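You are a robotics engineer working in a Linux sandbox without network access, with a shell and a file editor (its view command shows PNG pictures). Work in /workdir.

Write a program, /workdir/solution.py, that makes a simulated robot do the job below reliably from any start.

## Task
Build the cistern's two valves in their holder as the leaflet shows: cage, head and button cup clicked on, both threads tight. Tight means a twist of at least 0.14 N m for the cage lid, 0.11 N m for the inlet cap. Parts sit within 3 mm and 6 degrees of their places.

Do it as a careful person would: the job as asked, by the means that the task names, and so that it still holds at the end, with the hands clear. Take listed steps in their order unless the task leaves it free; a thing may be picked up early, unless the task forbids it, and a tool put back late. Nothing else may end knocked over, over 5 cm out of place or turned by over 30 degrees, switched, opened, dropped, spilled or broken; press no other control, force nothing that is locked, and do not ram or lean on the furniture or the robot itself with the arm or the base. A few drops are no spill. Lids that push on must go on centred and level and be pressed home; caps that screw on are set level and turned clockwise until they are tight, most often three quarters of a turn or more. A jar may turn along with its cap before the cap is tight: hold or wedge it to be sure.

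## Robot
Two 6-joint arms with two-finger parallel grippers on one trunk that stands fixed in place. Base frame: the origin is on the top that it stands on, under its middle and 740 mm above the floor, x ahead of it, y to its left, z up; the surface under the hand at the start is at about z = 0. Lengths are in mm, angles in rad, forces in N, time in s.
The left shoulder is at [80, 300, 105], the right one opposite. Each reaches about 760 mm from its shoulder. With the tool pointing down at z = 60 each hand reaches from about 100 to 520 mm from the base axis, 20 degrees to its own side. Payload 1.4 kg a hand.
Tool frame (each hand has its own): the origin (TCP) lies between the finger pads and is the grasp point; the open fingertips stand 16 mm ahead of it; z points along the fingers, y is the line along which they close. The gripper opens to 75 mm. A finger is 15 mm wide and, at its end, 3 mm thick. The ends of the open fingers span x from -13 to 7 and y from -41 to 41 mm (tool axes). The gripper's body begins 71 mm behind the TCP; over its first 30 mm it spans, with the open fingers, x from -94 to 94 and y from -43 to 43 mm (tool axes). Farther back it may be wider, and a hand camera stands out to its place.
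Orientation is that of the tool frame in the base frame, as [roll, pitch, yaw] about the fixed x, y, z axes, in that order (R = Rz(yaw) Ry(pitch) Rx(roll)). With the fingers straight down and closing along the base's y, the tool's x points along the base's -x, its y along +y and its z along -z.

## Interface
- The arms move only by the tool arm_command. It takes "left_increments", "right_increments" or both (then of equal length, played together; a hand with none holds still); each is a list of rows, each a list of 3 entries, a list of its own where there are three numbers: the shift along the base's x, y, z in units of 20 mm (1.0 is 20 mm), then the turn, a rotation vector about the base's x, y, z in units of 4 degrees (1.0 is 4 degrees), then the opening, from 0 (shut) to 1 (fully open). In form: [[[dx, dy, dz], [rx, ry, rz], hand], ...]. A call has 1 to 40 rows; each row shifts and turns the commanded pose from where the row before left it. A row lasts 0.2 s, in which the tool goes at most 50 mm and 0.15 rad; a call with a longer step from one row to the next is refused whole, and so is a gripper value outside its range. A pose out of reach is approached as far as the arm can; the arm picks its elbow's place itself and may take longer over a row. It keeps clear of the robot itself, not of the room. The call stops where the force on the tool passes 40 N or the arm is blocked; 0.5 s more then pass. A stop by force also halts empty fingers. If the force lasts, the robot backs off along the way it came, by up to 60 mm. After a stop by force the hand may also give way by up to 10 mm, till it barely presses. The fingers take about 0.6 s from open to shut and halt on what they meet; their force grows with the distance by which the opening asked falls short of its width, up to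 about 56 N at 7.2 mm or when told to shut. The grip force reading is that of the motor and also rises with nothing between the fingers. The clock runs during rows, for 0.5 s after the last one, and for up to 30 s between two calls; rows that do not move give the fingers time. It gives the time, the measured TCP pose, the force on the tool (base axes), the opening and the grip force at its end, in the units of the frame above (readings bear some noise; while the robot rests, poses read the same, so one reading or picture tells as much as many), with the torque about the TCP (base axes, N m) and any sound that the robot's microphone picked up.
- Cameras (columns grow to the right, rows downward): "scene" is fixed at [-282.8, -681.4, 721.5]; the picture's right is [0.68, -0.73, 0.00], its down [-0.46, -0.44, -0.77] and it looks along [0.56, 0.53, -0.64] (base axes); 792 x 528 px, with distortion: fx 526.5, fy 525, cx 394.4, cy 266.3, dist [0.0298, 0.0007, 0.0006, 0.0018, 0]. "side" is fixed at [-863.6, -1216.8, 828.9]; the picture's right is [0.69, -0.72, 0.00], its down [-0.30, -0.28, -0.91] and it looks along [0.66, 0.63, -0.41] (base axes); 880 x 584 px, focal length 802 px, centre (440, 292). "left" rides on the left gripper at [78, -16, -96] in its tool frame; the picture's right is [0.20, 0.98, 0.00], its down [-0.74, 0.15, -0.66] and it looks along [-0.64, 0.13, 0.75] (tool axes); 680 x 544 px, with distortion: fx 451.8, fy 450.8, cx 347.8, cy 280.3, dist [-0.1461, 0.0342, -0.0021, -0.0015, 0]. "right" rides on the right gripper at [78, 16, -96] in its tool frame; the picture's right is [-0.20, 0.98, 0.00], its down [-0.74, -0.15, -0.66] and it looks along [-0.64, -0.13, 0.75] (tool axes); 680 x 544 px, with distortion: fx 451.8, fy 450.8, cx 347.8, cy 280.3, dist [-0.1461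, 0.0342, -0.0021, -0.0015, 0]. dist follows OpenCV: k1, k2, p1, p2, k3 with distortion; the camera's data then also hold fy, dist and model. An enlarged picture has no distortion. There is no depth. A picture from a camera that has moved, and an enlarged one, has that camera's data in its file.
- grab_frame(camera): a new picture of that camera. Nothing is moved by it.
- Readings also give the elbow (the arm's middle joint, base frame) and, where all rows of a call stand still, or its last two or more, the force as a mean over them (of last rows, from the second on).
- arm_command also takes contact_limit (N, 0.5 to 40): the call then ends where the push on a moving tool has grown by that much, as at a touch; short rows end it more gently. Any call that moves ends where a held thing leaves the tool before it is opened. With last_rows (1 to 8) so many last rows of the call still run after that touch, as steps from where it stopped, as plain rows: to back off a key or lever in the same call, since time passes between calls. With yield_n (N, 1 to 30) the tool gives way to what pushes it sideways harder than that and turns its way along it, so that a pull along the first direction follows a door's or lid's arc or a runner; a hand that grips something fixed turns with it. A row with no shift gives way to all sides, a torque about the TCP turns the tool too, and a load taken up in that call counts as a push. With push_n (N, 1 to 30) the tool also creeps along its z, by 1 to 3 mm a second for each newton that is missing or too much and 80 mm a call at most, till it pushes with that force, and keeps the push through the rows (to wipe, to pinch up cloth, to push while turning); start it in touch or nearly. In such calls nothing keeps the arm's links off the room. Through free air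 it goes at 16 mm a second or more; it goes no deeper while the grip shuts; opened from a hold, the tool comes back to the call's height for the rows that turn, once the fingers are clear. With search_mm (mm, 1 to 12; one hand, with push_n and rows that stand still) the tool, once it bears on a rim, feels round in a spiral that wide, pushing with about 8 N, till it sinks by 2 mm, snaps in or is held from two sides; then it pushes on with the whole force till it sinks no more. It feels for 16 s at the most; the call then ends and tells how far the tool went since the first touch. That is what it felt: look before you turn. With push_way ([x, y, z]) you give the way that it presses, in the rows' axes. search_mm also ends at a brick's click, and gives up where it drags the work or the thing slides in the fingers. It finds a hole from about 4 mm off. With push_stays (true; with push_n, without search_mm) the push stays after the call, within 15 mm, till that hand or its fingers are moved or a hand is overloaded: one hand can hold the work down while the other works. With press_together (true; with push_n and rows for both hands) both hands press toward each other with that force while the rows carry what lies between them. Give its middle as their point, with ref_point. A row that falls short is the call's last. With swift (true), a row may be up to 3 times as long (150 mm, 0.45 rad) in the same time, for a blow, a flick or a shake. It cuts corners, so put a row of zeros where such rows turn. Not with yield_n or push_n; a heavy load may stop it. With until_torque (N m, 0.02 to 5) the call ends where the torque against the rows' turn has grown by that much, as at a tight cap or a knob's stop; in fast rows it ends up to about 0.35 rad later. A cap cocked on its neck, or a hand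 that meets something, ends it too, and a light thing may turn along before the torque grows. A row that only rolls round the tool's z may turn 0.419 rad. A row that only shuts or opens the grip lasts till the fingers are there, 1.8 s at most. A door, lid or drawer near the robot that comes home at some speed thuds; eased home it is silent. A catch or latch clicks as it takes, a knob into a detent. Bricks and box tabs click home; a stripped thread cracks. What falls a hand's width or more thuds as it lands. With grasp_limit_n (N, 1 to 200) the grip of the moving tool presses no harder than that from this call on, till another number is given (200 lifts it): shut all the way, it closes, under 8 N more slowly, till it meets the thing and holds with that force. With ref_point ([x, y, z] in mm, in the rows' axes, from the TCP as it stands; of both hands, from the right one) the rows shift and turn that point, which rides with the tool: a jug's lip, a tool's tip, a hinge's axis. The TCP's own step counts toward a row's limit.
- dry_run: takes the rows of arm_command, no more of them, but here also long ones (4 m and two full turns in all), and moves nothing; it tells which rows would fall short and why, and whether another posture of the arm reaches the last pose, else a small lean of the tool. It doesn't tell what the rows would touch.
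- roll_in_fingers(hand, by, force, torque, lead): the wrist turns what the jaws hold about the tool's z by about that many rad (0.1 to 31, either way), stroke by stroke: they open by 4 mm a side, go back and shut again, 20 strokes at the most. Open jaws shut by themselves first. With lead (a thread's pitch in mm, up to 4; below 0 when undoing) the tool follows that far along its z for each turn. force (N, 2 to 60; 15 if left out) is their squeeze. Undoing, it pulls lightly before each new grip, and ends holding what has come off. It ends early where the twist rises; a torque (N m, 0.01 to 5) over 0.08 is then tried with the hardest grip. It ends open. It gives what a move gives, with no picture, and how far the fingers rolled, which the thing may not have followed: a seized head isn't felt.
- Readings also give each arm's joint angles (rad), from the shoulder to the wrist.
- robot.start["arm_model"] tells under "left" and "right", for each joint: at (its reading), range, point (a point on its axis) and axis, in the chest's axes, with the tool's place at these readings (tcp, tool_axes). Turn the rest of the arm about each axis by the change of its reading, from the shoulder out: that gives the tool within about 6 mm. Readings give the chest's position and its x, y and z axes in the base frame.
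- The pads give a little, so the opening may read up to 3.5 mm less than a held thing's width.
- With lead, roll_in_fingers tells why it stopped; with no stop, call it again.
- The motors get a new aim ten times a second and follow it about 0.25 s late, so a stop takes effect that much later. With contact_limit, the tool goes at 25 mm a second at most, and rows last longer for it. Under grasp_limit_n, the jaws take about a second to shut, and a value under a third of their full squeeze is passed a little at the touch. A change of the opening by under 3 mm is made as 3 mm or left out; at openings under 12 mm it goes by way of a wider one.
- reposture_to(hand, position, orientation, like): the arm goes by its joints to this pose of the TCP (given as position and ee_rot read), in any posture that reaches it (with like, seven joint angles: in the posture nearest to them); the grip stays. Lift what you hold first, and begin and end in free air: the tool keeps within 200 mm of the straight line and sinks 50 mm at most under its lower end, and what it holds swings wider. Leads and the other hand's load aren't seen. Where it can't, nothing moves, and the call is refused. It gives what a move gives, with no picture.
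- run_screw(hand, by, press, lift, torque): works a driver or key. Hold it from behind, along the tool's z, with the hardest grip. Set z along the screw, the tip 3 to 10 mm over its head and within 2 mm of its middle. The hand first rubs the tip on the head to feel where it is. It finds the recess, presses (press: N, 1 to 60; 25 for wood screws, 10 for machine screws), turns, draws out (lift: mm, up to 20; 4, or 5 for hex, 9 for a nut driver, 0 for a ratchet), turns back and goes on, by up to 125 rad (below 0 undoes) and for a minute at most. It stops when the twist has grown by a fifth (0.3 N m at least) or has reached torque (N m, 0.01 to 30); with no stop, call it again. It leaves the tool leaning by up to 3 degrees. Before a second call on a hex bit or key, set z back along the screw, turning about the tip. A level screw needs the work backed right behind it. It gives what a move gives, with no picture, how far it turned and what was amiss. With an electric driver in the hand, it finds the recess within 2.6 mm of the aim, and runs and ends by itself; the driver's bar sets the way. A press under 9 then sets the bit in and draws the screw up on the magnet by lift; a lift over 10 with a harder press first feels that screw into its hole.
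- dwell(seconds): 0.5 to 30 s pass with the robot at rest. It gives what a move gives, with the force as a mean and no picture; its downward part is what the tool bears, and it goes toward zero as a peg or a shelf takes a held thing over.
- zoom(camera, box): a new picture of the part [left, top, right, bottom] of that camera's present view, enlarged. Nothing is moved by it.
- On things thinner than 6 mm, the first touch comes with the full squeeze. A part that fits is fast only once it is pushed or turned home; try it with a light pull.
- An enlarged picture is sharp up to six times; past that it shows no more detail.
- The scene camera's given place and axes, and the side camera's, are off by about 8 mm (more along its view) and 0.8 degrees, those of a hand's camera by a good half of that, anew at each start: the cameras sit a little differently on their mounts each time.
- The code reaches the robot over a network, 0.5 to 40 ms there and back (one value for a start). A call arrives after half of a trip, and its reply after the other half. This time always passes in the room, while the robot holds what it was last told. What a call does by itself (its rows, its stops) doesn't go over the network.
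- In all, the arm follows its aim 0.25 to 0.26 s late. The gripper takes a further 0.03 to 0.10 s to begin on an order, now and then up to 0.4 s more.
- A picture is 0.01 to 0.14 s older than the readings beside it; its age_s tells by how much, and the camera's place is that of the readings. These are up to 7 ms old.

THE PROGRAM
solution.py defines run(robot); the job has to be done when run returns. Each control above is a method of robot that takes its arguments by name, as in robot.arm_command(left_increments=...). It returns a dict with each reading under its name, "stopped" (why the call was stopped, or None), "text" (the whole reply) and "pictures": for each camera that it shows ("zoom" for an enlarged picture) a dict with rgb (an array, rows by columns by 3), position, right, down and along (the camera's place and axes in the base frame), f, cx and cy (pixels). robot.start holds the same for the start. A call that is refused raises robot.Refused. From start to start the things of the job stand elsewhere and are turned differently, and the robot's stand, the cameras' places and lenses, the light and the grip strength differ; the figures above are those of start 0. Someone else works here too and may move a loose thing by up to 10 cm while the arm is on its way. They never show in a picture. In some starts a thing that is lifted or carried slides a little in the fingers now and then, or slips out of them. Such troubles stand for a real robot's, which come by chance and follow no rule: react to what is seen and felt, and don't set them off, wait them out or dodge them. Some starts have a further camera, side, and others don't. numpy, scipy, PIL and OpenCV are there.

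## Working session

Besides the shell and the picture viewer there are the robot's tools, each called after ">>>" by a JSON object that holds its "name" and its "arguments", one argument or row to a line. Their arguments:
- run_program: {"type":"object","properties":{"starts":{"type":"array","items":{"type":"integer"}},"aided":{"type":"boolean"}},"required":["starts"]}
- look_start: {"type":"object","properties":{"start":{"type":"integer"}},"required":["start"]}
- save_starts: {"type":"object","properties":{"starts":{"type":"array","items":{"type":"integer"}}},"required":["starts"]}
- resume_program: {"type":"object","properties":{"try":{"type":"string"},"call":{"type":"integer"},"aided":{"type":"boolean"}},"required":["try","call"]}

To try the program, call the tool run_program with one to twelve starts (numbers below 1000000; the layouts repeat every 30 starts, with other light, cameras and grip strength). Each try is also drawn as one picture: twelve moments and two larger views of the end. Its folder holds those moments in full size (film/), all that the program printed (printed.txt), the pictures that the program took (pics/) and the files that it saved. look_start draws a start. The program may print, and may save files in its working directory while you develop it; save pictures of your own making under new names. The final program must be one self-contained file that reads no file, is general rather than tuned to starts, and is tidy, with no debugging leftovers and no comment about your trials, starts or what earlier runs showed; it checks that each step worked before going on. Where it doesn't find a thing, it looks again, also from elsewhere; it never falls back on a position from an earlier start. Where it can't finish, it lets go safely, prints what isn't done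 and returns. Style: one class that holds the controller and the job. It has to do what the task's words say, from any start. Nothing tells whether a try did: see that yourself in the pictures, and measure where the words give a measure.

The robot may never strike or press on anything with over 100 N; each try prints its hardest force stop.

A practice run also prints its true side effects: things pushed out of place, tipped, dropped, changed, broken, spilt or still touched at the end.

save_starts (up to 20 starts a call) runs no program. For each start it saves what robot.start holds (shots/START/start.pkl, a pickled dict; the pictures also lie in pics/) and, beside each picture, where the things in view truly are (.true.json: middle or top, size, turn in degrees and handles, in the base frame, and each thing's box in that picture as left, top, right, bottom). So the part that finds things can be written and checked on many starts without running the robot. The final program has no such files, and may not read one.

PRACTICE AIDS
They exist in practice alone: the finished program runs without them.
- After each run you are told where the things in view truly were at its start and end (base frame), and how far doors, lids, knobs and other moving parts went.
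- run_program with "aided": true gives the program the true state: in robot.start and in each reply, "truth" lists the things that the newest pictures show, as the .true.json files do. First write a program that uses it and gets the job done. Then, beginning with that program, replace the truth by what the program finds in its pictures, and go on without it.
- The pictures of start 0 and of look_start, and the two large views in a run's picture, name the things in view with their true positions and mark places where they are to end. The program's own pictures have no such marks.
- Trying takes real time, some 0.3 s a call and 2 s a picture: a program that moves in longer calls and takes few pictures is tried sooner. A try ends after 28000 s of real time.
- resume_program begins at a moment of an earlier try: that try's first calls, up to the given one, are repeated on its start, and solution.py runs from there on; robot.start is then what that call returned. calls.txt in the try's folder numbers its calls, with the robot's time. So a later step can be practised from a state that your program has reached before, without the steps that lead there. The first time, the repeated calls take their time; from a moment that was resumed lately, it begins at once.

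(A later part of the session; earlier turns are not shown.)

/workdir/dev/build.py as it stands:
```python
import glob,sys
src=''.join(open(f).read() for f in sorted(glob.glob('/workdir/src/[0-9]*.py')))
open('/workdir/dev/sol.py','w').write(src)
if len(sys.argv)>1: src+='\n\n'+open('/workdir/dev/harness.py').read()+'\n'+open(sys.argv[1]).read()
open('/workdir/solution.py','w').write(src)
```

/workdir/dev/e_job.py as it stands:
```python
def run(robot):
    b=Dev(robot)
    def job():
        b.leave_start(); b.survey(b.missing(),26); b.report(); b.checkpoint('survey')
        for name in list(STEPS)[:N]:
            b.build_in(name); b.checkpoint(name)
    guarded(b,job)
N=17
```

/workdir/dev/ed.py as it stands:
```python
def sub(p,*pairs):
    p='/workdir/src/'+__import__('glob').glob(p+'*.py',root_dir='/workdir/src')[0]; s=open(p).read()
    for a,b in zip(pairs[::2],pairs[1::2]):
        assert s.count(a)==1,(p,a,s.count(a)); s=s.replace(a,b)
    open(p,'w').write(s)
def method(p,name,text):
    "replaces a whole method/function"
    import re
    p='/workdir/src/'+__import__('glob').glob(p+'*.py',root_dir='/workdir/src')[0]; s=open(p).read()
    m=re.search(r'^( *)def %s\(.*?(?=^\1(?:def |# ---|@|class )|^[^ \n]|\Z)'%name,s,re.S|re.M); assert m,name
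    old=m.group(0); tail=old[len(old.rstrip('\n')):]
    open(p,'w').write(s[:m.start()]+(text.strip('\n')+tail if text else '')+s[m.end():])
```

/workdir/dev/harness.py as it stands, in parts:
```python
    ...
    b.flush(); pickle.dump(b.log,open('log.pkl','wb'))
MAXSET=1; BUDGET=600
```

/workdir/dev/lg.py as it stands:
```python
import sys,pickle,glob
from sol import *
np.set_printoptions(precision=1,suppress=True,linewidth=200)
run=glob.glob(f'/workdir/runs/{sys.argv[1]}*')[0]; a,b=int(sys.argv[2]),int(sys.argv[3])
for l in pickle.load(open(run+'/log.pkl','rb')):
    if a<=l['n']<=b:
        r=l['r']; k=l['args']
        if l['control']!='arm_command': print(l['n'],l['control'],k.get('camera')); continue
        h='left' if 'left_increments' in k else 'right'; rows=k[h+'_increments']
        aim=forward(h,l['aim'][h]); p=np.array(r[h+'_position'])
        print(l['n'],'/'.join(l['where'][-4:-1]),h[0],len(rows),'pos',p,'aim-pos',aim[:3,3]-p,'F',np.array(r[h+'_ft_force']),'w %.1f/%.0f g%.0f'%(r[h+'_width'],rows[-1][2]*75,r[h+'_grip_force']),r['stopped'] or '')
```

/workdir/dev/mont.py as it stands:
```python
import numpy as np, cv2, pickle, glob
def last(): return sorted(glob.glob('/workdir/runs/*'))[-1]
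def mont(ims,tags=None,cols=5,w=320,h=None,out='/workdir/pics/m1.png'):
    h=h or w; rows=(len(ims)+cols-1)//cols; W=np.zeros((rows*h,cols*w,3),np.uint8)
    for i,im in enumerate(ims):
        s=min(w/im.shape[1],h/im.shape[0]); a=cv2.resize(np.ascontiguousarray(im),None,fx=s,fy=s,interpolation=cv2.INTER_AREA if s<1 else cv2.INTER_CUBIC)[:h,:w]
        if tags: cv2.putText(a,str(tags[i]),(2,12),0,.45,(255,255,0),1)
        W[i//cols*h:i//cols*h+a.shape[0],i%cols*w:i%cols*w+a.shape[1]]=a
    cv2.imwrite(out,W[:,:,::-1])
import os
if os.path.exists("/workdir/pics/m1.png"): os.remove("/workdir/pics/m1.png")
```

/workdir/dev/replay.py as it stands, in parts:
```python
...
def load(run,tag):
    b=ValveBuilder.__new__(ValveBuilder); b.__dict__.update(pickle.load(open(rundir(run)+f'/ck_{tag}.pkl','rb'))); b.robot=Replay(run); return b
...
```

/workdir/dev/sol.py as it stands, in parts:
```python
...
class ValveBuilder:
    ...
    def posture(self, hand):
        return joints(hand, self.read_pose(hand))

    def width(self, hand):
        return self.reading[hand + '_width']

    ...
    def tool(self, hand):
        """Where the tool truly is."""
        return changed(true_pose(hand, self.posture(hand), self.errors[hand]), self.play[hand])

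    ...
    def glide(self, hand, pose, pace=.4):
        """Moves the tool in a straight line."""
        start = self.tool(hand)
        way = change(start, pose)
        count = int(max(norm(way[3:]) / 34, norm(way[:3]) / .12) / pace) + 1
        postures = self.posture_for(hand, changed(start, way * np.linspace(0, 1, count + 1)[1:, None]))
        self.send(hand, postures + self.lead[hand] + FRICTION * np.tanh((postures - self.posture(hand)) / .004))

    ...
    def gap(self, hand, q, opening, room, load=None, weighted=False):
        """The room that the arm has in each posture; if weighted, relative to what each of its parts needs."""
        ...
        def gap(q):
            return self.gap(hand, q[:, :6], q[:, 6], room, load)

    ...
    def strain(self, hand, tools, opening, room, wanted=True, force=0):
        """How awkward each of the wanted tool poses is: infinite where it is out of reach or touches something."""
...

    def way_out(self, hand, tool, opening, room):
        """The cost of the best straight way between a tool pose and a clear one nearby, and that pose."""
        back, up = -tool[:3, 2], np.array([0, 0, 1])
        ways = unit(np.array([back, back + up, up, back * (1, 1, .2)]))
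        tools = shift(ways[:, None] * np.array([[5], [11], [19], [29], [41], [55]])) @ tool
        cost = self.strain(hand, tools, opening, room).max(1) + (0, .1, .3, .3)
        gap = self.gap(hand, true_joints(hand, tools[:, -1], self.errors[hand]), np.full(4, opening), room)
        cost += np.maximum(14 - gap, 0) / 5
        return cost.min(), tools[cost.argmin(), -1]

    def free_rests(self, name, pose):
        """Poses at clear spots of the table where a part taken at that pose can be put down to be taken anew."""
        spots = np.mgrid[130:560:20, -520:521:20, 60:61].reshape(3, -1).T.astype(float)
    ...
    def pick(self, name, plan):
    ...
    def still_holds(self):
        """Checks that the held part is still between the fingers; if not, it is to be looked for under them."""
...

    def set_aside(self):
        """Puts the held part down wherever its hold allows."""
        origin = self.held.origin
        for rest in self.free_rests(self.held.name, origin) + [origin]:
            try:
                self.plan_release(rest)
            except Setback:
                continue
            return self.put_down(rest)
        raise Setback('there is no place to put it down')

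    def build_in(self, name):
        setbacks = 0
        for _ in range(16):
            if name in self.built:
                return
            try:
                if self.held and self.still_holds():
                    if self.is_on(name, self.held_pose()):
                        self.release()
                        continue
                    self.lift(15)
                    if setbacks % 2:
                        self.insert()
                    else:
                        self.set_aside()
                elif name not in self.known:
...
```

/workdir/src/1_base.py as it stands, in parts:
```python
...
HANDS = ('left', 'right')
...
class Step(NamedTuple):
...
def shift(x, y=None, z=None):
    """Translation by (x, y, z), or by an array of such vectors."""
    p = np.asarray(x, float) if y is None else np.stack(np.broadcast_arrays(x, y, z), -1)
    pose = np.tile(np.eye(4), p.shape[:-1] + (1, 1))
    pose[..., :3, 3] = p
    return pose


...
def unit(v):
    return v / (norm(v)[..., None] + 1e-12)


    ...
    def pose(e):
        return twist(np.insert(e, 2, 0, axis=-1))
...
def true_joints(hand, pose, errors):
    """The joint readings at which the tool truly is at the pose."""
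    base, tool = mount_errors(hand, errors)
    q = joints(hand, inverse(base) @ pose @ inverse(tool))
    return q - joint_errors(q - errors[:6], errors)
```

View /workdir/runs/040_start1/film.png

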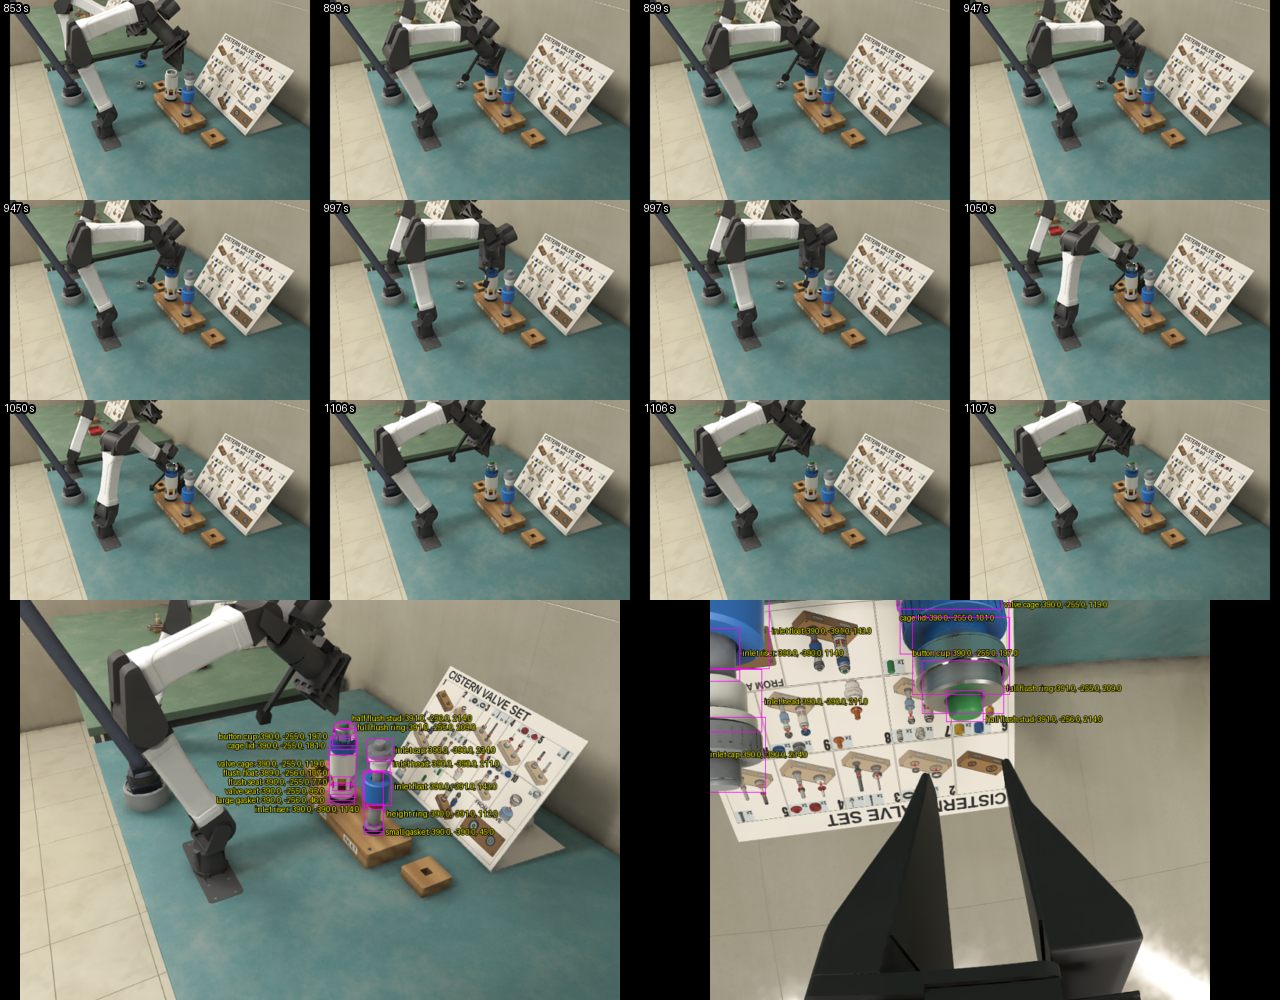

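View /workdir/pics/m1.png

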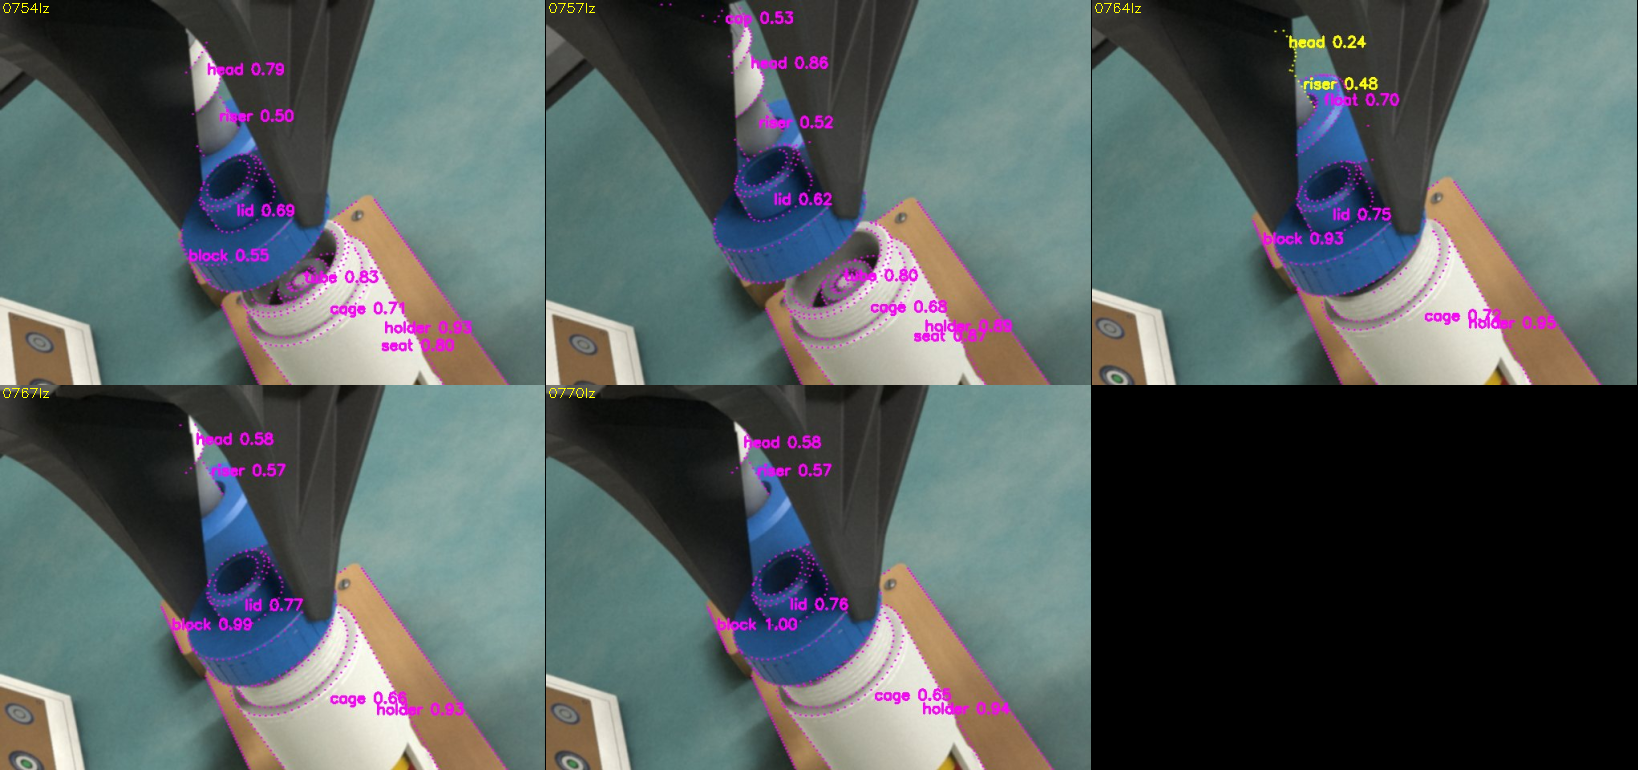

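View /workdir/pics/m2.png

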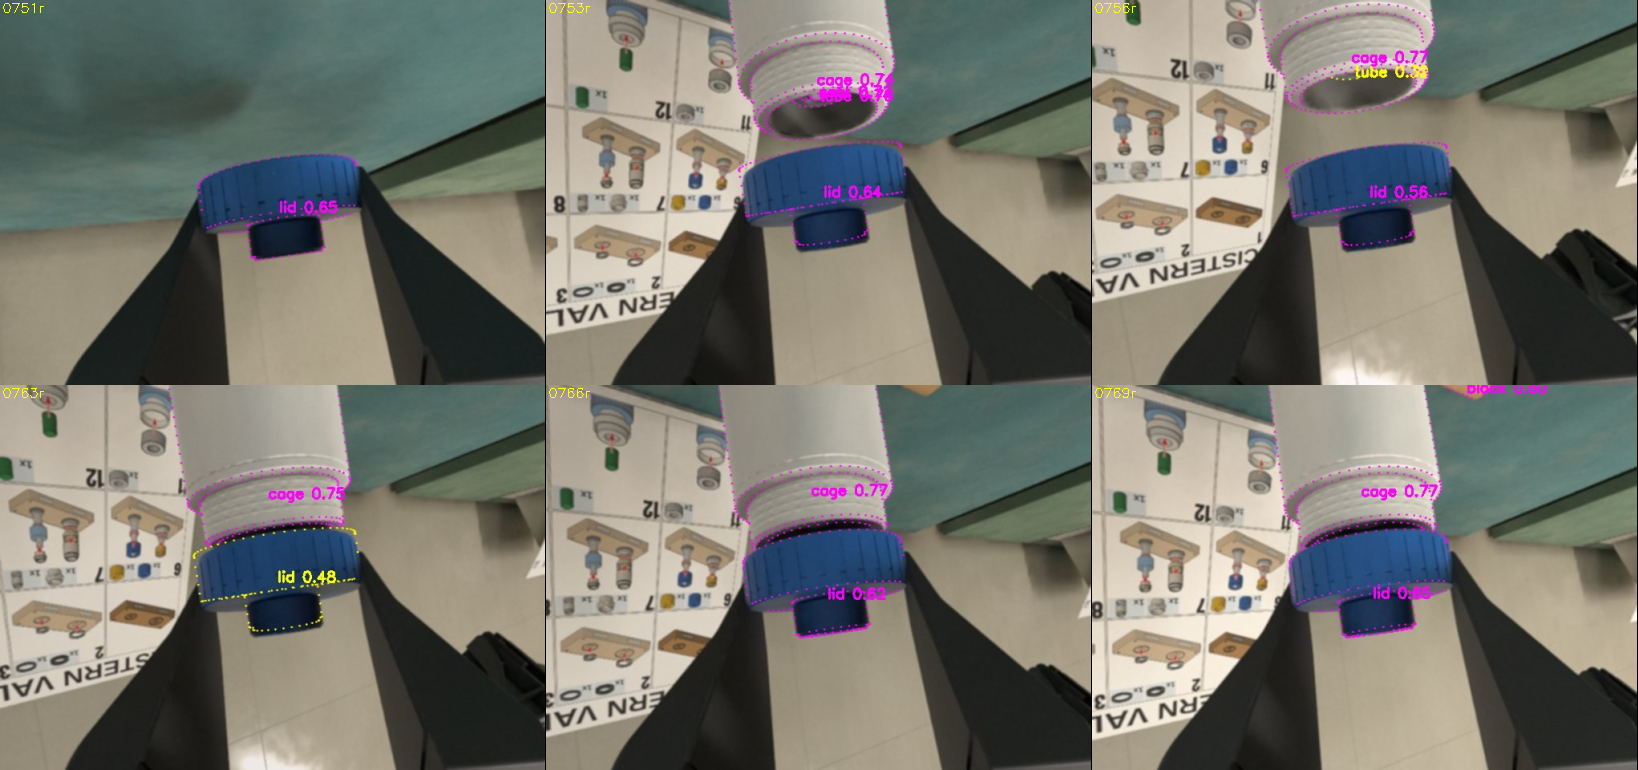

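```bash
cd /workdir; cp -r src src_bak_040; sed -n 1,368p src/2_shapes.py
```

```text
# ---------------------------------------------------------------- shape models

def circle(radius, z, y=0):
    angle = np.linspace(0, 2 * np.pi, int(radius * 4) + 8, endpoint=False)
    c, s = np.cos(angle), np.sin(angle)
    return np.c_[radius * c, radius * s + y, z + 0 * c, -s, c, 0 * c]


def line(a, b, trim=0):
    a, b = np.array(a, float), np.array(b, float)
    way = unit(b - a)
    along = np.arange(trim + .75, norm(b - a) - trim, 1.5)[:, None]
    return np.c_[a + way * along, way + 0 * along]


def rectangle(half_x, half_y, z, y=0, trim=1):
    corners = np.array([(half_x, half_y, 0), (-half_x, half_y, 0), (-half_x, -half_y, 0), (half_x, -half_y, 0)])
    return [line(a + (0, y, z), b + (0, y, z), trim) for a, b in zip(corners, np.roll(corners, 1, 0))]


@lru_cache(None)
def shape(name):
    """A thing as tubes (z0, z1, inner and outer radius), boxes (middle, half size) and edges (point, tangent)."""
    tubes, boxes, edges, walls = [], [], [], []
    if name in PARTS:
        colour, profile = PARTS[name]
        sides = list(zip(profile, profile[1:] + profile[:1]))
        levels = sorted({z for _, z in profile})
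        for z0, z1 in zip(levels, levels[1:]):
            radii = sorted(np.interp(z, *zip(*sorted([a[::-1], b[::-1]]))) for a, b in sides
                           if min(a[1], b[1]) <= z0 and max(a[1], b[1]) >= z1 for z in (z0, z1))
            tubes.append((z0, z1, radii[1], radii[-2]))
        edges = [circle(r, z) for r, z in profile if r]
        walls = [(a[0], z) for a, b in sides if a[0] == b[0] > 0 for z in np.arange(a[1] + .75, b[1], 1.5)]
        if name in PEGS:
            half = PEGS[name]
            boxes = [(0, 0, PEG_LENGTH / 2, half, half, PEG_LENGTH / 2)]
            edges += rectangle(half, half, 0)
            edges += [line((x, y, 0), (x, y, PEG_LENGTH)) for x in (-half, half) for y in (-half, half)]
        height, radius = levels[-1], max(r for r, _ in profile)
    elif name == 'holder':
        colour, height, radius = 'wood', HOLDER_TOP, 150
        boxes = [(0, 2.8, height / 2, 55, 135, height / 2)]
        edges = rectangle(55, 135, height, 2.8, 7) + rectangle(55, 135, 0, 2.8, 7)
        for y, half, ring in ((FLUSH, 14, 29.3), (INLET, 8.5, 21.3)):
            edges += rectangle(half, half, height, y) + [circle(r, height + 2.9, y) for r in (ring, ring + 2.5)]
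    elif name in BLOCKS:
        colour, height, radius = 'wood', 26, 50
        boxes = [(0, 0, 13, 35, 35, 13)]
        edges = rectangle(35, 35, 26, 0, 5) + rectangle(35, 35, 0, 0, 5) + rectangle(*[BLOCKS[name][0]] * 2, 26)
    else:
        colour, height, radius = 'white', LEAFLET_HEIGHT, LEAFLET_WIDTH / 2
        boxes = [(5, 0, height / 2, 5, radius, height / 2)]
        edges = [line((0, -radius, z), (0, radius, z)) for z in (0, height)]
    period = 0 if name in PARTS and name not in PEGS else 2 * np.pi if name == 'holder' else np.pi / 2
    return SimpleNamespace(colour=colour, height=height, radius=radius, period=period, edges=np.vstack(edges),
                           tubes=np.reshape(tubes, (-1, 4)), boxes=np.reshape(boxes, (-1, 6)),
                           walls=np.reshape(walls, (-1, 2)), middle=np.array([0, 0, height / 2]))


def blocks_rays(name, start, end, shrink):
    """Which of the segments from start to end (in the thing's frame) pass through it."""
    model = shape(name)
    start, way = start[:, None], (end - start)[:, None] + 1e-9
    hit = np.zeros(len(start), bool)
    if len(model.tubes):
        z0, z1, inner, outer = model.tubes.T
        a, b = (z0 - start[..., 2]) / way[..., 2], (z1 - start[..., 2]) / way[..., 2]
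        enter, leave = np.maximum(np.minimum(a, b), 0), np.minimum(np.maximum(a, b), 1)
        ww, sw, ss = ((u[..., :2] * v[..., :2]).sum(-1) for u, v in ((way, way), (start, way), (start, start)))
        near, first, last = (ss + t * (2 * sw + t * ww) for t in (np.clip(-sw / ww, enter, leave), enter, leave))
        hit |= ((enter < leave) & (near < (outer - shrink) ** 2)
                & (np.maximum(first, last) > (inner + shrink * (inner > 0)) ** 2)).any(1)
    if len(model.boxes):
        middle, half = (model.boxes[:, :3] - start) / way, (model.boxes[:, 3:] - shrink) / abs(way)
        hit |= (np.maximum((middle - half).max(-1), 0) < np.minimum((middle + half).min(-1), 1)).any(1)
    return hit


def outline(name, eye, every=1):
    """Visible edge points seen from the eye, their normals across the view, and which of them are on the
    silhouette (there the normal points outward)."""
    model = shape(name)
    edges = [model.edges[::every]]
    radius, z = model.walls[::every].T
    seen = radius < np.hypot(eye[0], eye[1])
    for side in (-1, 1):
        angle = np.arctan2(eye[1], eye[0]) + side * np.arccos(radius[seen] / np.hypot(eye[0], eye[1]))
        edges.append(np.c_[radius[seen] * np.cos(angle), radius[seen] * np.sin(angle), z[seen],
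                           np.tile([0, 0, 1], (seen.sum(), 1))])
    edges = np.vstack(edges)
    sight = unit(eye - edges[:, :3])
    seen = ~blocks_rays(name, edges[:, :3] + .8 * sight, eye, .3)
    points, normals, sight = edges[seen, :3], unit(np.cross(edges[seen, 3:], sight[seen])), sight[seen]
    beside = points + np.reshape([-.5, .5, -1.8, 1.8], (4, 1, 1)) * normals
    solid = blocks_rays(name, np.vstack(beside - 400 * sight), np.vstack(beside + 400 * sight), 0).reshape(4, -1)
    rim = solid[0] != solid[1]
    keep = rim | solid.all(0)               # a crease right beside the silhouette cannot be told from it
    return points[keep], np.where(solid[1][:, None], -normals, normals)[keep], rim[keep]


@lru_cache(None)
def template(name, azimuth, polar):
    """Points just inside and just outside a thing's silhouette, for a direction of view given in degrees."""
    model = shape(name)
    sight = apply(turn('z', np.radians(azimuth)) @ turn('y', np.radians(polar)), (0, 0, 1))
    points, normals, rim = outline(name, model.middle + (350 + model.radius) * sight)
    inside = points[~rim] if model.colour != 'wood' else points[rim] * (.5, .5, 1)
    gap = 5 if model.colour == 'wood' else 2.2
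    inside, outside = np.vstack([points[rim] - gap * normals[rim], inside[::3]]), points[rim] + gap * normals[rim]
    if model.colour == 'chrome':            # its sides mirror the table
        inside = inside[inside[:, 2] > model.height - 5]
    return np.array([p[np.linspace(0, len(p) - 1, 32).astype(int)] for p in (inside, outside)]).reshape(-1, 3)


@lru_cache(None)
def rests(name):
    """A thing's poses at rest on a level face, its middle over the origin."""
    model = shape(name)
    poses = {'upright': np.eye(4)}
    if name in PARTS:
        rim = np.array([p for p in PARTS[name][1] + [(PEGS.get(name, 0), 0)] if p[0]], float)
        weight = (model.tubes[:, 1] - model.tubes[:, 0]) * (model.tubes[:, 3] ** 2 - model.tubes[:, 2] ** 2)
        centre = np.average(model.tubes[:, :2].mean(1), weights=weight)
        tilts = np.radians(np.arange(55, 126))
        drop = (rim[:, :1] * np.sin(tilts) - (rim[:, 1:] - centre) * np.cos(tilts)).max(0)
        lows = [i for i in range(1, len(tilts) - 1) if drop[i - 1] > drop[i] <= drop[i + 1]]
        for label, tilt in [('upside down', np.pi)] * (name not in PEGS) + [('lying', tilts[i]) for i in
                                                                              sorted(lows, key=lambda i: drop[i])[:1]]:
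            pose = turn('y', tilt) @ shift(-model.middle)
            poses[label] = shift(0, 0, -apply(pose, np.c_[rim[:, 0], 0 * rim[:, 0], rim[:, 1]])[:, 2].min()) @ pose
    return poses


# ---------------------------------------------------------------- pictures

@lru_cache(None)
def hue_tables():
    """For each hue, how well every pair of log ratios matches it; shine pales a colour, shade deepens it."""
    grid = np.stack(np.meshgrid(*[np.arange(-128, 128) / 64] * 2, indexing='ij'), -1)
    plain, match = np.array(HUES['plain']), {}
    for name, hue in HUES.items():
        way = hue - plain + 1e-6
        low, high = {'table': (.8, 1.6), 'wood': (.65, 1.5)}.get(name, (.55, 1.6))
        along = np.clip((grid - plain) @ way / (way @ way), low, high)
        match[name] = 1 / (.03 + norm(grid - plain - along[..., None] * way)) ** 4
    return {name: (m / sum(match.values())).astype(np.float32) for name, m in match.items()}


def make_view(picture, table):
    """A picture freed of distortion, with its pixels' hues relative to the table's."""
    rgb, f, centre = picture['rgb'], picture['f'], np.array([picture['cx'], picture['cy']]) - .5
    if 'dist' in picture:
        lens = np.array([[f, 0, centre[0]], [0, picture['fy'], centre[1]], [0, 0, 1]])
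        ideal = np.array([[f, 0, centre[0]], [0, f, centre[1]], [0, 0, 1]])
        maps = cv2.initUndistortRectifyMap(lens, np.array(picture['dist']), None, ideal, rgb.shape[1::-1], cv2.CV_32FC1)
        rgb = cv2.remap(rgb, *maps, cv2.INTER_CUBIC, borderMode=cv2.BORDER_REPLICATE)
    image = cv2.GaussianBlur(rgb.astype(np.float32), (0, 0), .8)
    tone = cv2.transform(np.log(image + 6), np.float32([[1, -1, 0], [0, -1, 1], [1 / 3] * 3]))
    sample = tone[::6, ::6].reshape(-1, 3)
    sample = sample[norm(sample[:, :2] - table[:2]) < .15]
    for reach in (.12, .07):
        alike = sample[(norm(sample[:, :2] - table[:2]) < reach) & (abs(sample[:, 2] - table[2]) < .8)]
        if len(alike) > 600:
            table = np.median(alike, 0)
    tone -= np.float32(table)
    tone[..., 0] += .11 * np.minimum(tone[..., 2], 0) ** 2 - .03 * np.minimum(tone[..., 2], 0)   # shade takes the table's tint
    cell = np.clip(tone[..., :2] * 64 + 128.5, 0, 255).astype(np.uint16)
    u, _, v = np.linalg.svd(np.c_[picture['right'], picture['down'], picture['along']])
    pose = shift(picture['position'])
    pose[:3, :3] = u @ v
    return SimpleNamespace(image=image, f=f, centre=centre, pose=pose, table=table, colours={},
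                           hue=cell[..., 0] * 256 + cell[..., 1], light=tone[..., 2].copy(),
                           fingers=np.zeros(rgb.shape[:2], bool), tool=None, arm=np.zeros((0, 4)))


def colour_map(view, colour):
    """For each pixel, how surely it has that colour."""
    if colour not in view.colours:
        match = hue_tables()['plain' if colour in BRIGHTNESS else colour].ravel()[view.hue]
        if colour in BRIGHTNESS:
            low, high = BRIGHTNESS[colour]
            match *= np.clip((view.light - low) / .2 + .5, .35, 1) * np.clip((high - view.light) / .2 + .5, 0, 1)
        view.colours[colour] = match
    return view.colours[colour]


def project(view, points):
    """Pixels of points given in the camera's frame."""
    return points[..., :2] / np.maximum(points[..., 2:], 1) * view.f + view.centre


def pixels_at(image, uv, outside):
    x, y = np.moveaxis((uv + .5).astype(np.int32), -1, 0)
    rows, columns = image.shape
    within = (x > 2) & (y > 2) & (x < columns - 3) & (y < rows - 3)
    return np.where(within, image[y * within, x * within], outside)


def find_edges(view, uv, across, reach, colour=None, rim=None):
    """Distance along 'across' from each pixel to the likeliest edge within reach, and that edge's strength.
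    On a silhouette, edges with the colour inside and not outside are preferred."""
    steps = np.arange(-reach - 1.5, reach + 1.6, .5)
    spots = (uv[:, None] + across[:, None] * steps[:, None]).astype(np.float32)
    along = (across[:, None, ::-1] * (1.5, -1.5)).astype(np.float32)
    strip = sum(cv2.remap(view.image, spots + k * along, None, cv2.INTER_LINEAR, borderMode=cv2.BORDER_REPLICATE)
                for k in (-1, 0, 1)) / 3
    slope, steps = norm(strip[:, 4:] - strip[:, :-4]) / 2, steps[3:-3]
    peak = (slope[:, 1:-1] >= slope[:, :-2]) & (slope[:, 1:-1] > slope[:, 2:])
    score = np.sqrt(slope[:, 1:-1]) * peak * np.exp(-(steps / reach) ** 2)
    if colour is not None:
        inner, outer = (pixels_at(colour_map(view, colour), spots[:, 3:-3] + k * across[:, None], .5) for k in (-2, 2))
        score *= np.where(rim[:, None], (.2 + inner) * (1.3 - outer), 1)
    best, rows = score.argmax(1), np.arange(len(uv))
    a, b, c = (slope[rows, best + k] for k in range(3))
    found = score.max(1) > 0
    return (steps[best] + .25 * (a - c) / np.minimum(a - 2 * b + c, -1e-6)) * found, b * found


def edge_slopes(view, points, normals):
    """For edge points in the camera's frame: their pixels, the picture's direction across each edge, and how many
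    pixels it moves that way for each mm that the point moves."""
    uv = project(view, points)
    normals = unit(normals - unit(points) * (normals * unit(points)).sum(1)[:, None])
    across = unit(normals[:, :2])
    return uv, across, np.c_[across, -(across * points[:, :2]).sum(1) / points[:, 2]] * view.f / points[:, 2:]


def finger_corners(opening):
    return np.array([[[(front, side * (opening / 2 + inner), z), (front, side * (opening / 2 + outer), z),
                       (back, side * (opening / 2 + outer), z), (back, side * (opening / 2 + inner), z)]
                      for z, front, back, inner, outer in FINGER] for side in (-1, 1)])


def finger_mask(view, tool, opening):
    """The pixels that the fingers cover; 'tool' is the tool's pose in the camera's frame."""
    mask = np.zeros(view.hue.shape, np.uint8)
    for finger in project(view, apply(tool, finger_corners(opening))):
        for a, b in zip(finger, finger[1:]):
            cv2.fillConvexPoly(mask, np.int32(cv2.convexHull(np.float32(np.r_[a, b])) * 16), 1, shift=4)
    return mask


def fit_fingers(view, tool, opening):
    """Corrects the tool's pose in the camera's frame from the fingers' silhouettes; also gives their match."""
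    edges = np.vstack([line(a, b) for finger in finger_corners(opening)
                       for a, b in [*zip(finger[:-1].reshape(-1, 3), finger[1:].reshape(-1, 3)),
                                    *zip(finger[0], np.roll(finger[0], 1, 0))]])
    dark = colour_map(view, 'chrome')

    def silhouette(pose):
        points = apply(pose, edges[:, :3])
        uv, across, slope = edge_slopes(view, points, np.cross(edges[:, 3:] @ pose[:3, :3].T, points))
        mask = finger_mask(view, pose, opening)
        out = pixels_at(mask, uv - 2 * across, 1) - pixels_at(mask, uv + 2 * across, 1).astype(float)
        keep = (out != 0) & (uv[:, 1] < BODY_ROW)
        return points[keep], uv[keep], (across * out[:, None])[keep], (slope * out[:, None])[keep]

    def refine(pose):
        for reach in (12, 9, 6, 4, 3, 2, 2):
            points, uv, across, slope = silhouette(pose)
            offset, strength = find_edges(view, uv, across, reach)
            weight = np.minimum(strength / 10, 1) / (1 + (offset / (.3 * reach)) ** 2)
            jacobian, prior = np.c_[np.cross(points, slope), slope], np.array([3e5] * 3 + [1.] * 3)
            away = change(np.eye(4), pose @ inverse(tool))
            pose = twist(np.linalg.solve(jacobian.T * weight @ jacobian + np.diag(prior),
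                                         jacobian.T * weight @ offset - prior * away)) @ pose
        return pose, np.mean((abs(offset) < .7) & (strength > 3))

    def align(pose):
        points, uv, across, _ = (a[::3] for a in silhouette(pose))
        moves = np.mgrid[-12:12.1:.6, -12:12.1:.6].reshape(2, -1).T
        moved = uv + moves[:, None] * view.f / points[:, 2:]
        score = (pixels_at(dark, moved - 4 * across, 0) - pixels_at(dark, moved + 4 * across, 0)).mean(1)
        return shift(*moves[score.argmax()], 0) @ pose

    return max((refine(align(shift(0, 0, z) @ tool)) for z in range(-20, 21, 4)), key=lambda fit: fit[1])


def behind_spheres(eyes, points, spheres):
    """For each eye and point: is one of the spheres (middle, radius) between them?"""
    sight, middles = points - eyes[..., None, :], spheres[:, :3] - eyes[..., None, :]
    along = unit(sight) @ np.swapaxes(middles, -1, -2)
    return ((along > 0) & (along < norm(sight)[..., None])
            & (norm(middles)[..., None, :] ** 2 - along ** 2 < (spheres[:, 3] + 1.5) ** 2)).any(-1)


def hidden(view, points, others):
    """Which points (base frame) lie outside the picture, or behind the fingers, the other arm or other things."""
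    uv = project(view, apply(inverse(view.pose), points))
    fingers = pixels_at(view.fingers.view(np.uint8), uv, 2)
    out = (fingers == 2) | (fingers == 1) & (apply(inverse(view.tool), points)[:, 0] < FINGER[0, 1] + 1)
    eye = view.pose[:3, 3]
    start = points + 1.5 * unit(eye - points)
    for other in others:
        back = inverse(other.pose)
        out |= blocks_rays(other.name, apply(back, start), apply(back, eye), -.3)
    return out | behind_spheres(eye, points, view.arm)


def in_line(view, name, pose, things):
    """The things that may stand between the camera and that thing."""
    def cone(n, p):
        way = apply(p, shape(n).middle) - view.pose[:3, 3]
        size = np.hypot(shape(n).radius, shape(n).height / 2)
        return unit(way), np.arcsin(min(1, size / norm(way))), norm(way), size
    way, spread, far, size = cone(name, pose)
    cones = [(thing, *cone(thing.name, thing.pose)) for thing in things if thing.name != name]
    return [t for t, w, s, f, z in cones if np.arccos(min(1, w @ way)) < spread + s and f - z < far + size]


def fit_shape(view, name, pose, frame, sigma, others, slack=2.5, squash=np.eye(4)):
    """Fits a thing's edges to the picture, from a pose that is right to within the slack. The thing may leave that
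    pose by about sigma: turns and shifts along the axes of 'frame'. Gives the pose, how well it matches and what the
    picture alone tells about it, or None where too little of it shows."""
    model, camera, prior, e = shape(name), inverse(view.pose) @ squash, pose, np.zeros(6)
    others = in_line(view, name, pose, others)
    pixel = norm(apply(camera @ pose, model.middle)) / view.f
    stiffness, colour = 1 / np.square(sigma), model.colour if model.colour != 'chrome' else None
    for i, r in enumerate(r for r in (25, 18, 13, 9, 6, 4, 3, 2, 2) if r <= max(9, 1.2 * slack / pixel)):
        if i % 2 == 0:
            points, normals, rim = outline(name, apply(inverse(pose), view.pose[:3, 3]), int(2.5 * pixel + .5) or 1)
            seen = ~hidden(view, apply(pose, points), others)
            share = seen.mean() if len(seen) else 0
            points, normals, rim = points[seen], normals[seen], rim[seen]
            if rim.sum() < 12:
                return None
        relative = camera @ pose
        uv, across, slope = edge_slopes(view, apply(relative, points), normals @ relative[:3, :3].T)
        offset, strength = find_edges(view, uv, across, r, colour, rim)
        weight = np.minimum(strength / 10, 1) ** 2 / (1 + (offset / (.45 * r)) ** 2) ** 2
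        weight *= np.where(rim | (r < 4.5) | (colour is None), 1, .2)
        slope = slope @ relative[:3, :3]
        jacobian = np.c_[np.cross(points, slope), slope]
        information, pull = jacobian.T * weight @ jacobian, jacobian.T * weight @ offset
        carry, measured = adjoint(inverse(pose) @ frame), pose
        e = e + np.linalg.solve(carry.T @ information @ carry / r + np.diag(stiffness), carry.T @ pull / r - stiffness * e)
        pose = frame @ twist(e) @ inverse(frame) @ prior
    sharp = np.minimum(strength / 4, 1) * np.exp(-(offset / max(1.3, .45 / pixel)) ** 2)
    inner, outer = (pixels_at(colour_map(view, model.colour), uv + k * across / pixel, .5) for k in (-1.5, 1.5))
    filled = inner[points[:, 2] > model.height - 3] if model.colour == 'chrome' else inner[rim]
    around = pixels_at(colour_map(view, 'table'), uv + 3 * across / pixel, .5)
    return SimpleNamespace(name=name, pose=pose, share=share, strain=norm(e / sigma), uv=uv, free=around[rim].mean(),
                           rim=sharp[rim].mean(), creases=sharp[~rim].sum() / max(1, (~rim).sum()),
                           filled=filled.sum() / max(1, len(filled)), spilled=outer[rim].mean(),
                           relative=inverse(view.pose) @ measured, information=information, pull=pull)


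def rank_poses(view, name, poses, match):
    """How well each pose's silhouette covers the matching pixels; unknown pixels are NaN in 'match'."""
    model, eye = shape(name), view.pose[:3, 3]
    sight = unit(((eye - apply(poses, model.middle))[:, None] @ poses[:, :3, :3])[:, 0])
    azimuth, polar = np.arctan2(sight[:, 1], sight[:, 0]), np.arccos(sight[:, 2])
    if name in PARTS:
        poses, azimuth = poses @ turn('z', azimuth), 0 * azimuth
    keys, index = np.unique(np.rint(np.degrees(azimuth) / 30 % 12) * 100 + np.degrees(polar) // 8, return_inverse=True)
    templates = np.float32([template(name, key // 100 * 30, key % 100 * 8 + 4) for key in keys])
    relative, scores = np.float32(inverse(view.pose) @ poses), []
    for i in range(0, len(poses), 2000):
        batch = relative[i:i + 2000]
        points = templates[index[i:i + 2000]] @ np.swapaxes(batch[:, :3, :3], 1, 2) + batch[:, None, :3, 3]
        values = pixels_at(match, project(view, points), np.nan).reshape(len(batch), 2, -1)
        known = (values == values).sum(2)
        mean = np.nansum(values, 2) / (known + 3)
        scores.append((mean[:, 0] - mean[:, 1]) * (known.min(1) >= 13))
    return np.concatenate(scores)
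```

```bash
cd /workdir/dev; export OMP_NUM_THREADS=1; cat t20.py replay.py; tail -12 ../runs/022_start3/out.txt | cut -c1-200; ls ../runs/022_start3/st | sort -n | tail -3; python lg.py 022_start3 150 400 | tail -8; du -sh ../runs; df -h /workdir | tail -1
```

```text
from replay import *
# replay measure_held with the current code from the state before picture n
def again(run,n,R):
    b=ValveBuilder.__new__(ValveBuilder); b.__dict__.update(pickle.load(open(rundir(run)+f'/st/{n-1}.pkl','rb'))); b.glimpses=[]; b.zoom_box=lambda *a:None; k=[n]
    class Rb:
        start=R.start
        def grab_frame(s,camera,box=None): k[0]+=1; return R.reply(R.byn[k[0]-1])
        zoom=grab_frame
    b.robot=Rb(); b.trace=lambda *a:None
    return b
if __name__=='__main__':
  for run in ('021_start0','021_start1','021_start4'):
    R=Replay(run); grip=None; out=[]
    for l in R.shots:
        if l['control']=='zoom' and 'measure_held' in l['where'] and l['n']<220:
            b=again(run,l['n']-1,R)
            if b.held.name!='inlet riser': continue
            if grip is not None: b.held.grip=grip
            t=b.measure_held(0); grip=b.held.grip; d=inverse(b.place_of(t.name))@t.pose
            out.append('%d: %.1f (%.1f %.1f %.1f)'%(l['n'],np.degrees(wrap(np.arctan2(d[1,0],d[0,0]),np.pi/2)),*d[:3,3]))
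    print(run,' | '.join(out))
import json, glob, pickle, re, time, sys, os
from sol import *
import sol
from mont import mont
np.set_printoptions(precision=2,suppress=True,linewidth=200)
def pic(f):
    p=json.load(open(f[:-3]+'json')); p['rgb']=cv2.imread(f)[:,:,::-1].copy(); return p
def rundir(run): return glob.glob(f'/workdir/runs/{run}*')[0]
class Replay:
    def __init__(s,run):
        s.dir=rundir(run); s.log=pickle.load(open(s.dir+'/log.pkl','rb'))
        s.start={**s.log[0]['r'],'pictures':{h:pic(f'{s.dir}/pics/000_{h}.png') for h in HANDS if os.path.exists(f'{s.dir}/pics/000_{h}.png')}}
        s.shots=[l for l in s.log if l['control'] in('grab_frame','zoom')]; s.byn={l['n']:l for l in s.log}
        fs=sorted([f for f in glob.glob(s.dir+'/pics/*.png') if '/000_' not in f],key=lambda f:int(f.split('/')[-1].split('_')[0]))
        for l,f in zip(s.shots[::-1],fs[::-1]): l['file']=f
    def reply(s,l):
        k='zoom' if l['control']=='zoom' else l['args']['camera']
        return {**l['r'],'pictures':{k:pic(l['file'])}}
    def grab_frame(s,camera,box=None): return s.reply(s.cur)
    zoom=grab_frame
def show(v,name,f,size=300,scale=None):
    c=f.uv.mean(0); half=max(np.ptp(f.uv,axis=0).max()*.62,25); k=size/2/half
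    M=np.float32([[k,0,size/2-k*c[0]],[0,k,size/2-k*c[1]]]); im=np.uint8(np.clip(cv2.warpAffine(v.image,M,(size,size),flags=cv2.INTER_CUBIC),0,255))
    for x,y in (f.uv-c)*k+size/2: cv2.circle(im,(int(x*16),int(y*16)),12,(255,0,255),-1,cv2.LINE_AA,4)
    cv2.putText(im,'%s q%.2f r%.2f c%.2f'%(name.split()[-1],quality(f),f.rim,f.creases),(2,size-22),0,.45,(255,255,0)); cv2.putText(im,'f%.2f s%.2f fr%.2f sh%.2f st%.1f'%(f.filled,f.spilled,f.free,f.share,f.strain),(2,size-6),0,.45,(255,255,0))
    return im
def load(run,tag):
    b=ValveBuilder.__new__(ValveBuilder); b.__dict__.update(pickle.load(open(rundir(run)+f'/ck_{tag}.pkl','rb'))); b.robot=Replay(run); return b
def view_of(b,n):
    l=b.robot.cur=b.robot.byn[n]; h=l['args']['camera']; b.reading.update(l['r']); b.watching[h]=None; b.play={k:np.zeros(6) for k in HANDS}
    if l['control']=='zoom': b.zoom_box=lambda *a:None
    return b.take_view(h,None if l['control']=='grab_frame' else 0)
def at(run,n,R=None):
    "the state just before picture call n, and that view"
    b=ValveBuilder.__new__(ValveBuilder); b.__dict__.update(pickle.load(open(rundir(run)+f'/st/{n-1}.pkl','rb'))); b.robot=R or Replay(run); b.glimpses=[]
    if not hasattr(b,'tables'): b.tables={h:[np.array(TABLE_HUE)] for h in HANDS}
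    l=b.robot.cur=b.robot.byn[n]; b.zoom_box=lambda *a:None
    return b,b.take_view(l['args']['camera'],None if l['control']=='grab_frame' else 0)
115   lower 0 [ 0.8 -0.1  2.1] 24.60
118 down 0.14 0.00
122 check 0.85 0.78
122   off deg[ 0.5  1.  -0. ] mm[-1.1  0.9 -0.5]
122 CHECKPOINT inlet riser t143 c15
122 plan valve seat cost 0.5 left h96 t45 open 34 rest None
122 SETBACK valve seat there is no free path
122 plan valve seat cost 0.6 left h97 t55 open 34 rest None
122 SETBACK valve seat there is no free path
122 plan valve seat cost 0.6 left h97 t55 open 34 rest None
122 SETBACK valve seat there is no free path
122 Setback('valve seat')
108.pkl
120.pkl
121.pkl
3.4G	../runs
/dev/vda        252G  5.3G   76G   7% /
```

```bash
cd /workdir/dev; export OMP_NUM_THREADS=1; python build.py >/dev/null; cat > t40.py <<'EOF'
from replay import *
import traceback
b=load('022_start3','inlet_riser'); b.fastened=set(); b.twists={}
b.trace=print
def send(hand,aims,*a,**k):
    print('send',hand,len(aims)); raise KeyError
b.send=send
of=sol.find_path
def fp(gap,start,goal,margin,rng):
    t=time.process_time(); r=of(gap,start,goal,margin,rng); print('path',gap(np.array([start,goal])),start,goal,margin,r and len(r),time.process_time()-t); return r
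sol.find_path=fp
plan=b.plan('valve seat',.01)
for h in HANDS: print(h,b.posture(h),b.tool(h)[:3,3],b.watching[h] is not None)
try: b.pick('valve seat',plan)
except Exception: print(traceback.format_exc()[-900:])
print({n:t.pose[:3,3].round() for n,t in b.known.items()})
EOF
python t40.py
```

```text
left [-0.81  0.58  0.86  1.04  0.84 -0.4 ] [ 286.22 -134.3   246.55] True
right [ 0.16 -0.68  2.76 -0.32  0.25  0.09] [ 375.27 -291.13  145.53] False
path [ 5.06 27.78] [ 0.16 -0.68  2.76 -0.32  0.25  0.09 37.6 ] [-0.43 -0.23  2.34  0.9  -0.97 -0.04  4.  ] 20 None 3.098009465
path [ 5.06 27.78] [ 0.16 -0.68  2.76 -0.32  0.25  0.09 37.6 ] [-0.43 -0.23  2.34  0.9  -0.97 -0.04  4.  ] 10 None 3.1464937649999998
path [ 5.06 28.43] [ 0.16 -0.68  2.76 -0.32  0.25  0.09 37.6 ] [-0.48 -0.01  2.14  1.06 -0.83 -0.57  4.  ] 20 None 3.500600328000001
path [ 5.06 28.43] [ 0.16 -0.68  2.76 -0.32  0.25  0.09 37.6 ] [-0.48 -0.01  2.14  1.06 -0.83 -0.57  4.  ] 10 None 3.0118590790000006
path [ 5.06 32.51] [ 0.16 -0.68  2.76 -0.32  0.25  0.09 37.6 ] [-0.35  0.24  1.61  0.88 -1.03  1.79  4.  ] 20 None 3.497956578
path [ 5.06 32.51] [ 0.16 -0.68  2.76 -0.32  0.25  0.09 37.6 ] [-0.35  0.24  1.61  0.88 -1.03  1.79  4.  ] 10 None 3.0732012379999993
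path [ 5.06 28.63] [ 0.16 -0.68  2.76 -0.32  0.25  0.09 37.6 ] [-0.98 -0.37  2.28  1.27 -0.8   1.07  4.  ] 20 None 3.2757073540000015
path [ 5.06 28.63] [ 0.16 -0.68  2.76 -0.32  0.25  0.09 37.6 ] [-0.98 -0.37  2.28  1.27 -0.8   1.07  4.  ] 10 None 3.0744423829999974
path [ 5.06 33.78] [ 0.16 -0.68  2.76 -0.32  0.25  0.09 37.6 ] [-0.35 -0.24  1.7   0.99 -1.04  1.92  4.  ] 20 None 3.368416689
path [ 5.06 33.78] [ 0.16 -0.68  2.76 -0.32  0.25  0.09 37.6 ] [-0.35 -0.24  1.7   0.99 -1.04  1.92  4.  ] 10 None 2.865616169999999
Traceback (most recent call last):
  File "/workdir/dev/t40.py", line 14, in <module>
    try: b.pick('valve seat',plan)
         ~~~~~~^^^^^^^^^^^^^^^^^^^
  File "/workdir/dev/sol.py", line 1667, in pick
    self.make_way(hand, [later, plan.standoff, planned @ plan.hold], place[:3, 3])
    ~~~~~~~~~~~~~^^^^^^^^^^^^^^^^^^^^^^^^^^^^^^^^^^^^^^^^^^^^^^^^^^^^^^^^^^^^^^^^^
  File "/workdir/dev/sol.py", line 1508, in make_way
    self.take_post(idle, cost[:-1], keep_off, suits=leaves_room)
    ~~~~~~~~~~~~~~^^^^^^^^^^^^^^^^^^^^^^^^^^^^^^^^^^^^^^^^^^^^^^
  File "/workdir/dev/sol.py", line 1435, in take_post
    return self.travel(hand, goal, 4, on_the_way)
           ~~~~~~~~~~~^^^^^^^^^^^^^^^^^^^^^^^^^^^
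  File "/workdir/dev/sol.py", line 1046, in travel
    raise Setback('there is no free path')
sol.Setback: there is no free path

{'valve cage': array([313., 223.,  27.]), 'inlet block': array([ 410., -437.,   -0.]), 'inlet diaphragm': array([ 379., -542.,    0.]), 'inlet head': array([ 139., -453.,    0.]), 'inlet cap': array([ 453., -609.,   -0.]), 'lift tube': array([ 229., -252.,   -0.]), 'flush seal': array([ 158., -255.,    0.]), 'holder': array([ 380., -224.,   -0.]), 'flush block': array([410.,  -6.,  -0.]), 'half flush stud': array([259., 259.,  -0.]), 'cage lid': array([376., 121.,   0.]), 'button cup': array([275., 104.,  -0.]), 'height ring': array([194., -26.,   0.]), 'flush float': array([76., -7., -0.]), 'full flush ring': array([ 94., -90.,  -0.]), 'inlet float': array([ 169., -570.,    0.]), 'valve seat': array([535., 148.,  -0.]), 'large gasket': array([ 382., -158.,   42.]), 'small gasket': array([ 382., -292.,   41.]), 'inlet riser': array([ 379., -291.,   17.])}
```

```bash
cd /workdir/dev; export OMP_NUM_THREADS=1; python - <<'EOF'
from ed import *
method('6','way_out','''
    def way_out(self, hand, tool, opening, room):
        """The cost of the best straight way between a tool pose and a clear one nearby, and that pose."""
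        back, up = -tool[:3, 2], np.array([0, 0, 1])
        ways = unit(np.array([back, back + up, up, back * (1, 1, .2)]))
        tools = shift(ways[:, None] * np.array([5, 11, 19, 29, 41, 55, 75, 100, 130])[:, None]) @ tool
        cost = np.maximum.accumulate(self.strain(hand, tools, opening, room), 1)[:, 5:].ravel()
        ends = tools[:, 5:].reshape(-1, 4, 4)
        gap = self.gap(hand, true_joints(hand, ends, self.errors[hand]), np.full(len(ends), opening), room)
        cost += np.maximum(14 - gap, 0) / 2.5 + np.add.outer((0, .1, .3, .3), (0, .7, 1.4, 2.1)).ravel()
        return cost.min(), ends[cost.argmin()] if np.isfinite(cost.min()) else ends[0]
''')
sub('7','''    def set_aside(self):''','''    def back_off(self):
        """Draws empty hands away from what they are close to."""
        for hand in HANDS:
            room, opening = self.room(hand), self.width(hand)
            if not self.load(hand) and self.gap(hand, self.posture(hand)[None], [opening], room)[0] < 12:
                cost, clear = self.way_out(hand, self.tool(hand), opening, room)
                self.glide(hand, clear if np.isfinite(cost) else shift(0, 0, 12) @ self.tool(hand))

    def set_aside(self):''',
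'''            try:
                if self.held and self.still_holds():''','''            try:
                if setbacks:
                    self.back_off()
                if self.held and self.still_holds():''')
s=open('harness.py').read().replace("MAXSET=1; BUDGET=600","MAXSET=4; BUDGET=1500"); open('harness.py','w').write(s)
EOF
python build.py e_job.py; free -m | head -2
```

```text
               total        used        free      shared  buff/cache   available
Mem:            3984         367        3524          13         326        3617
```

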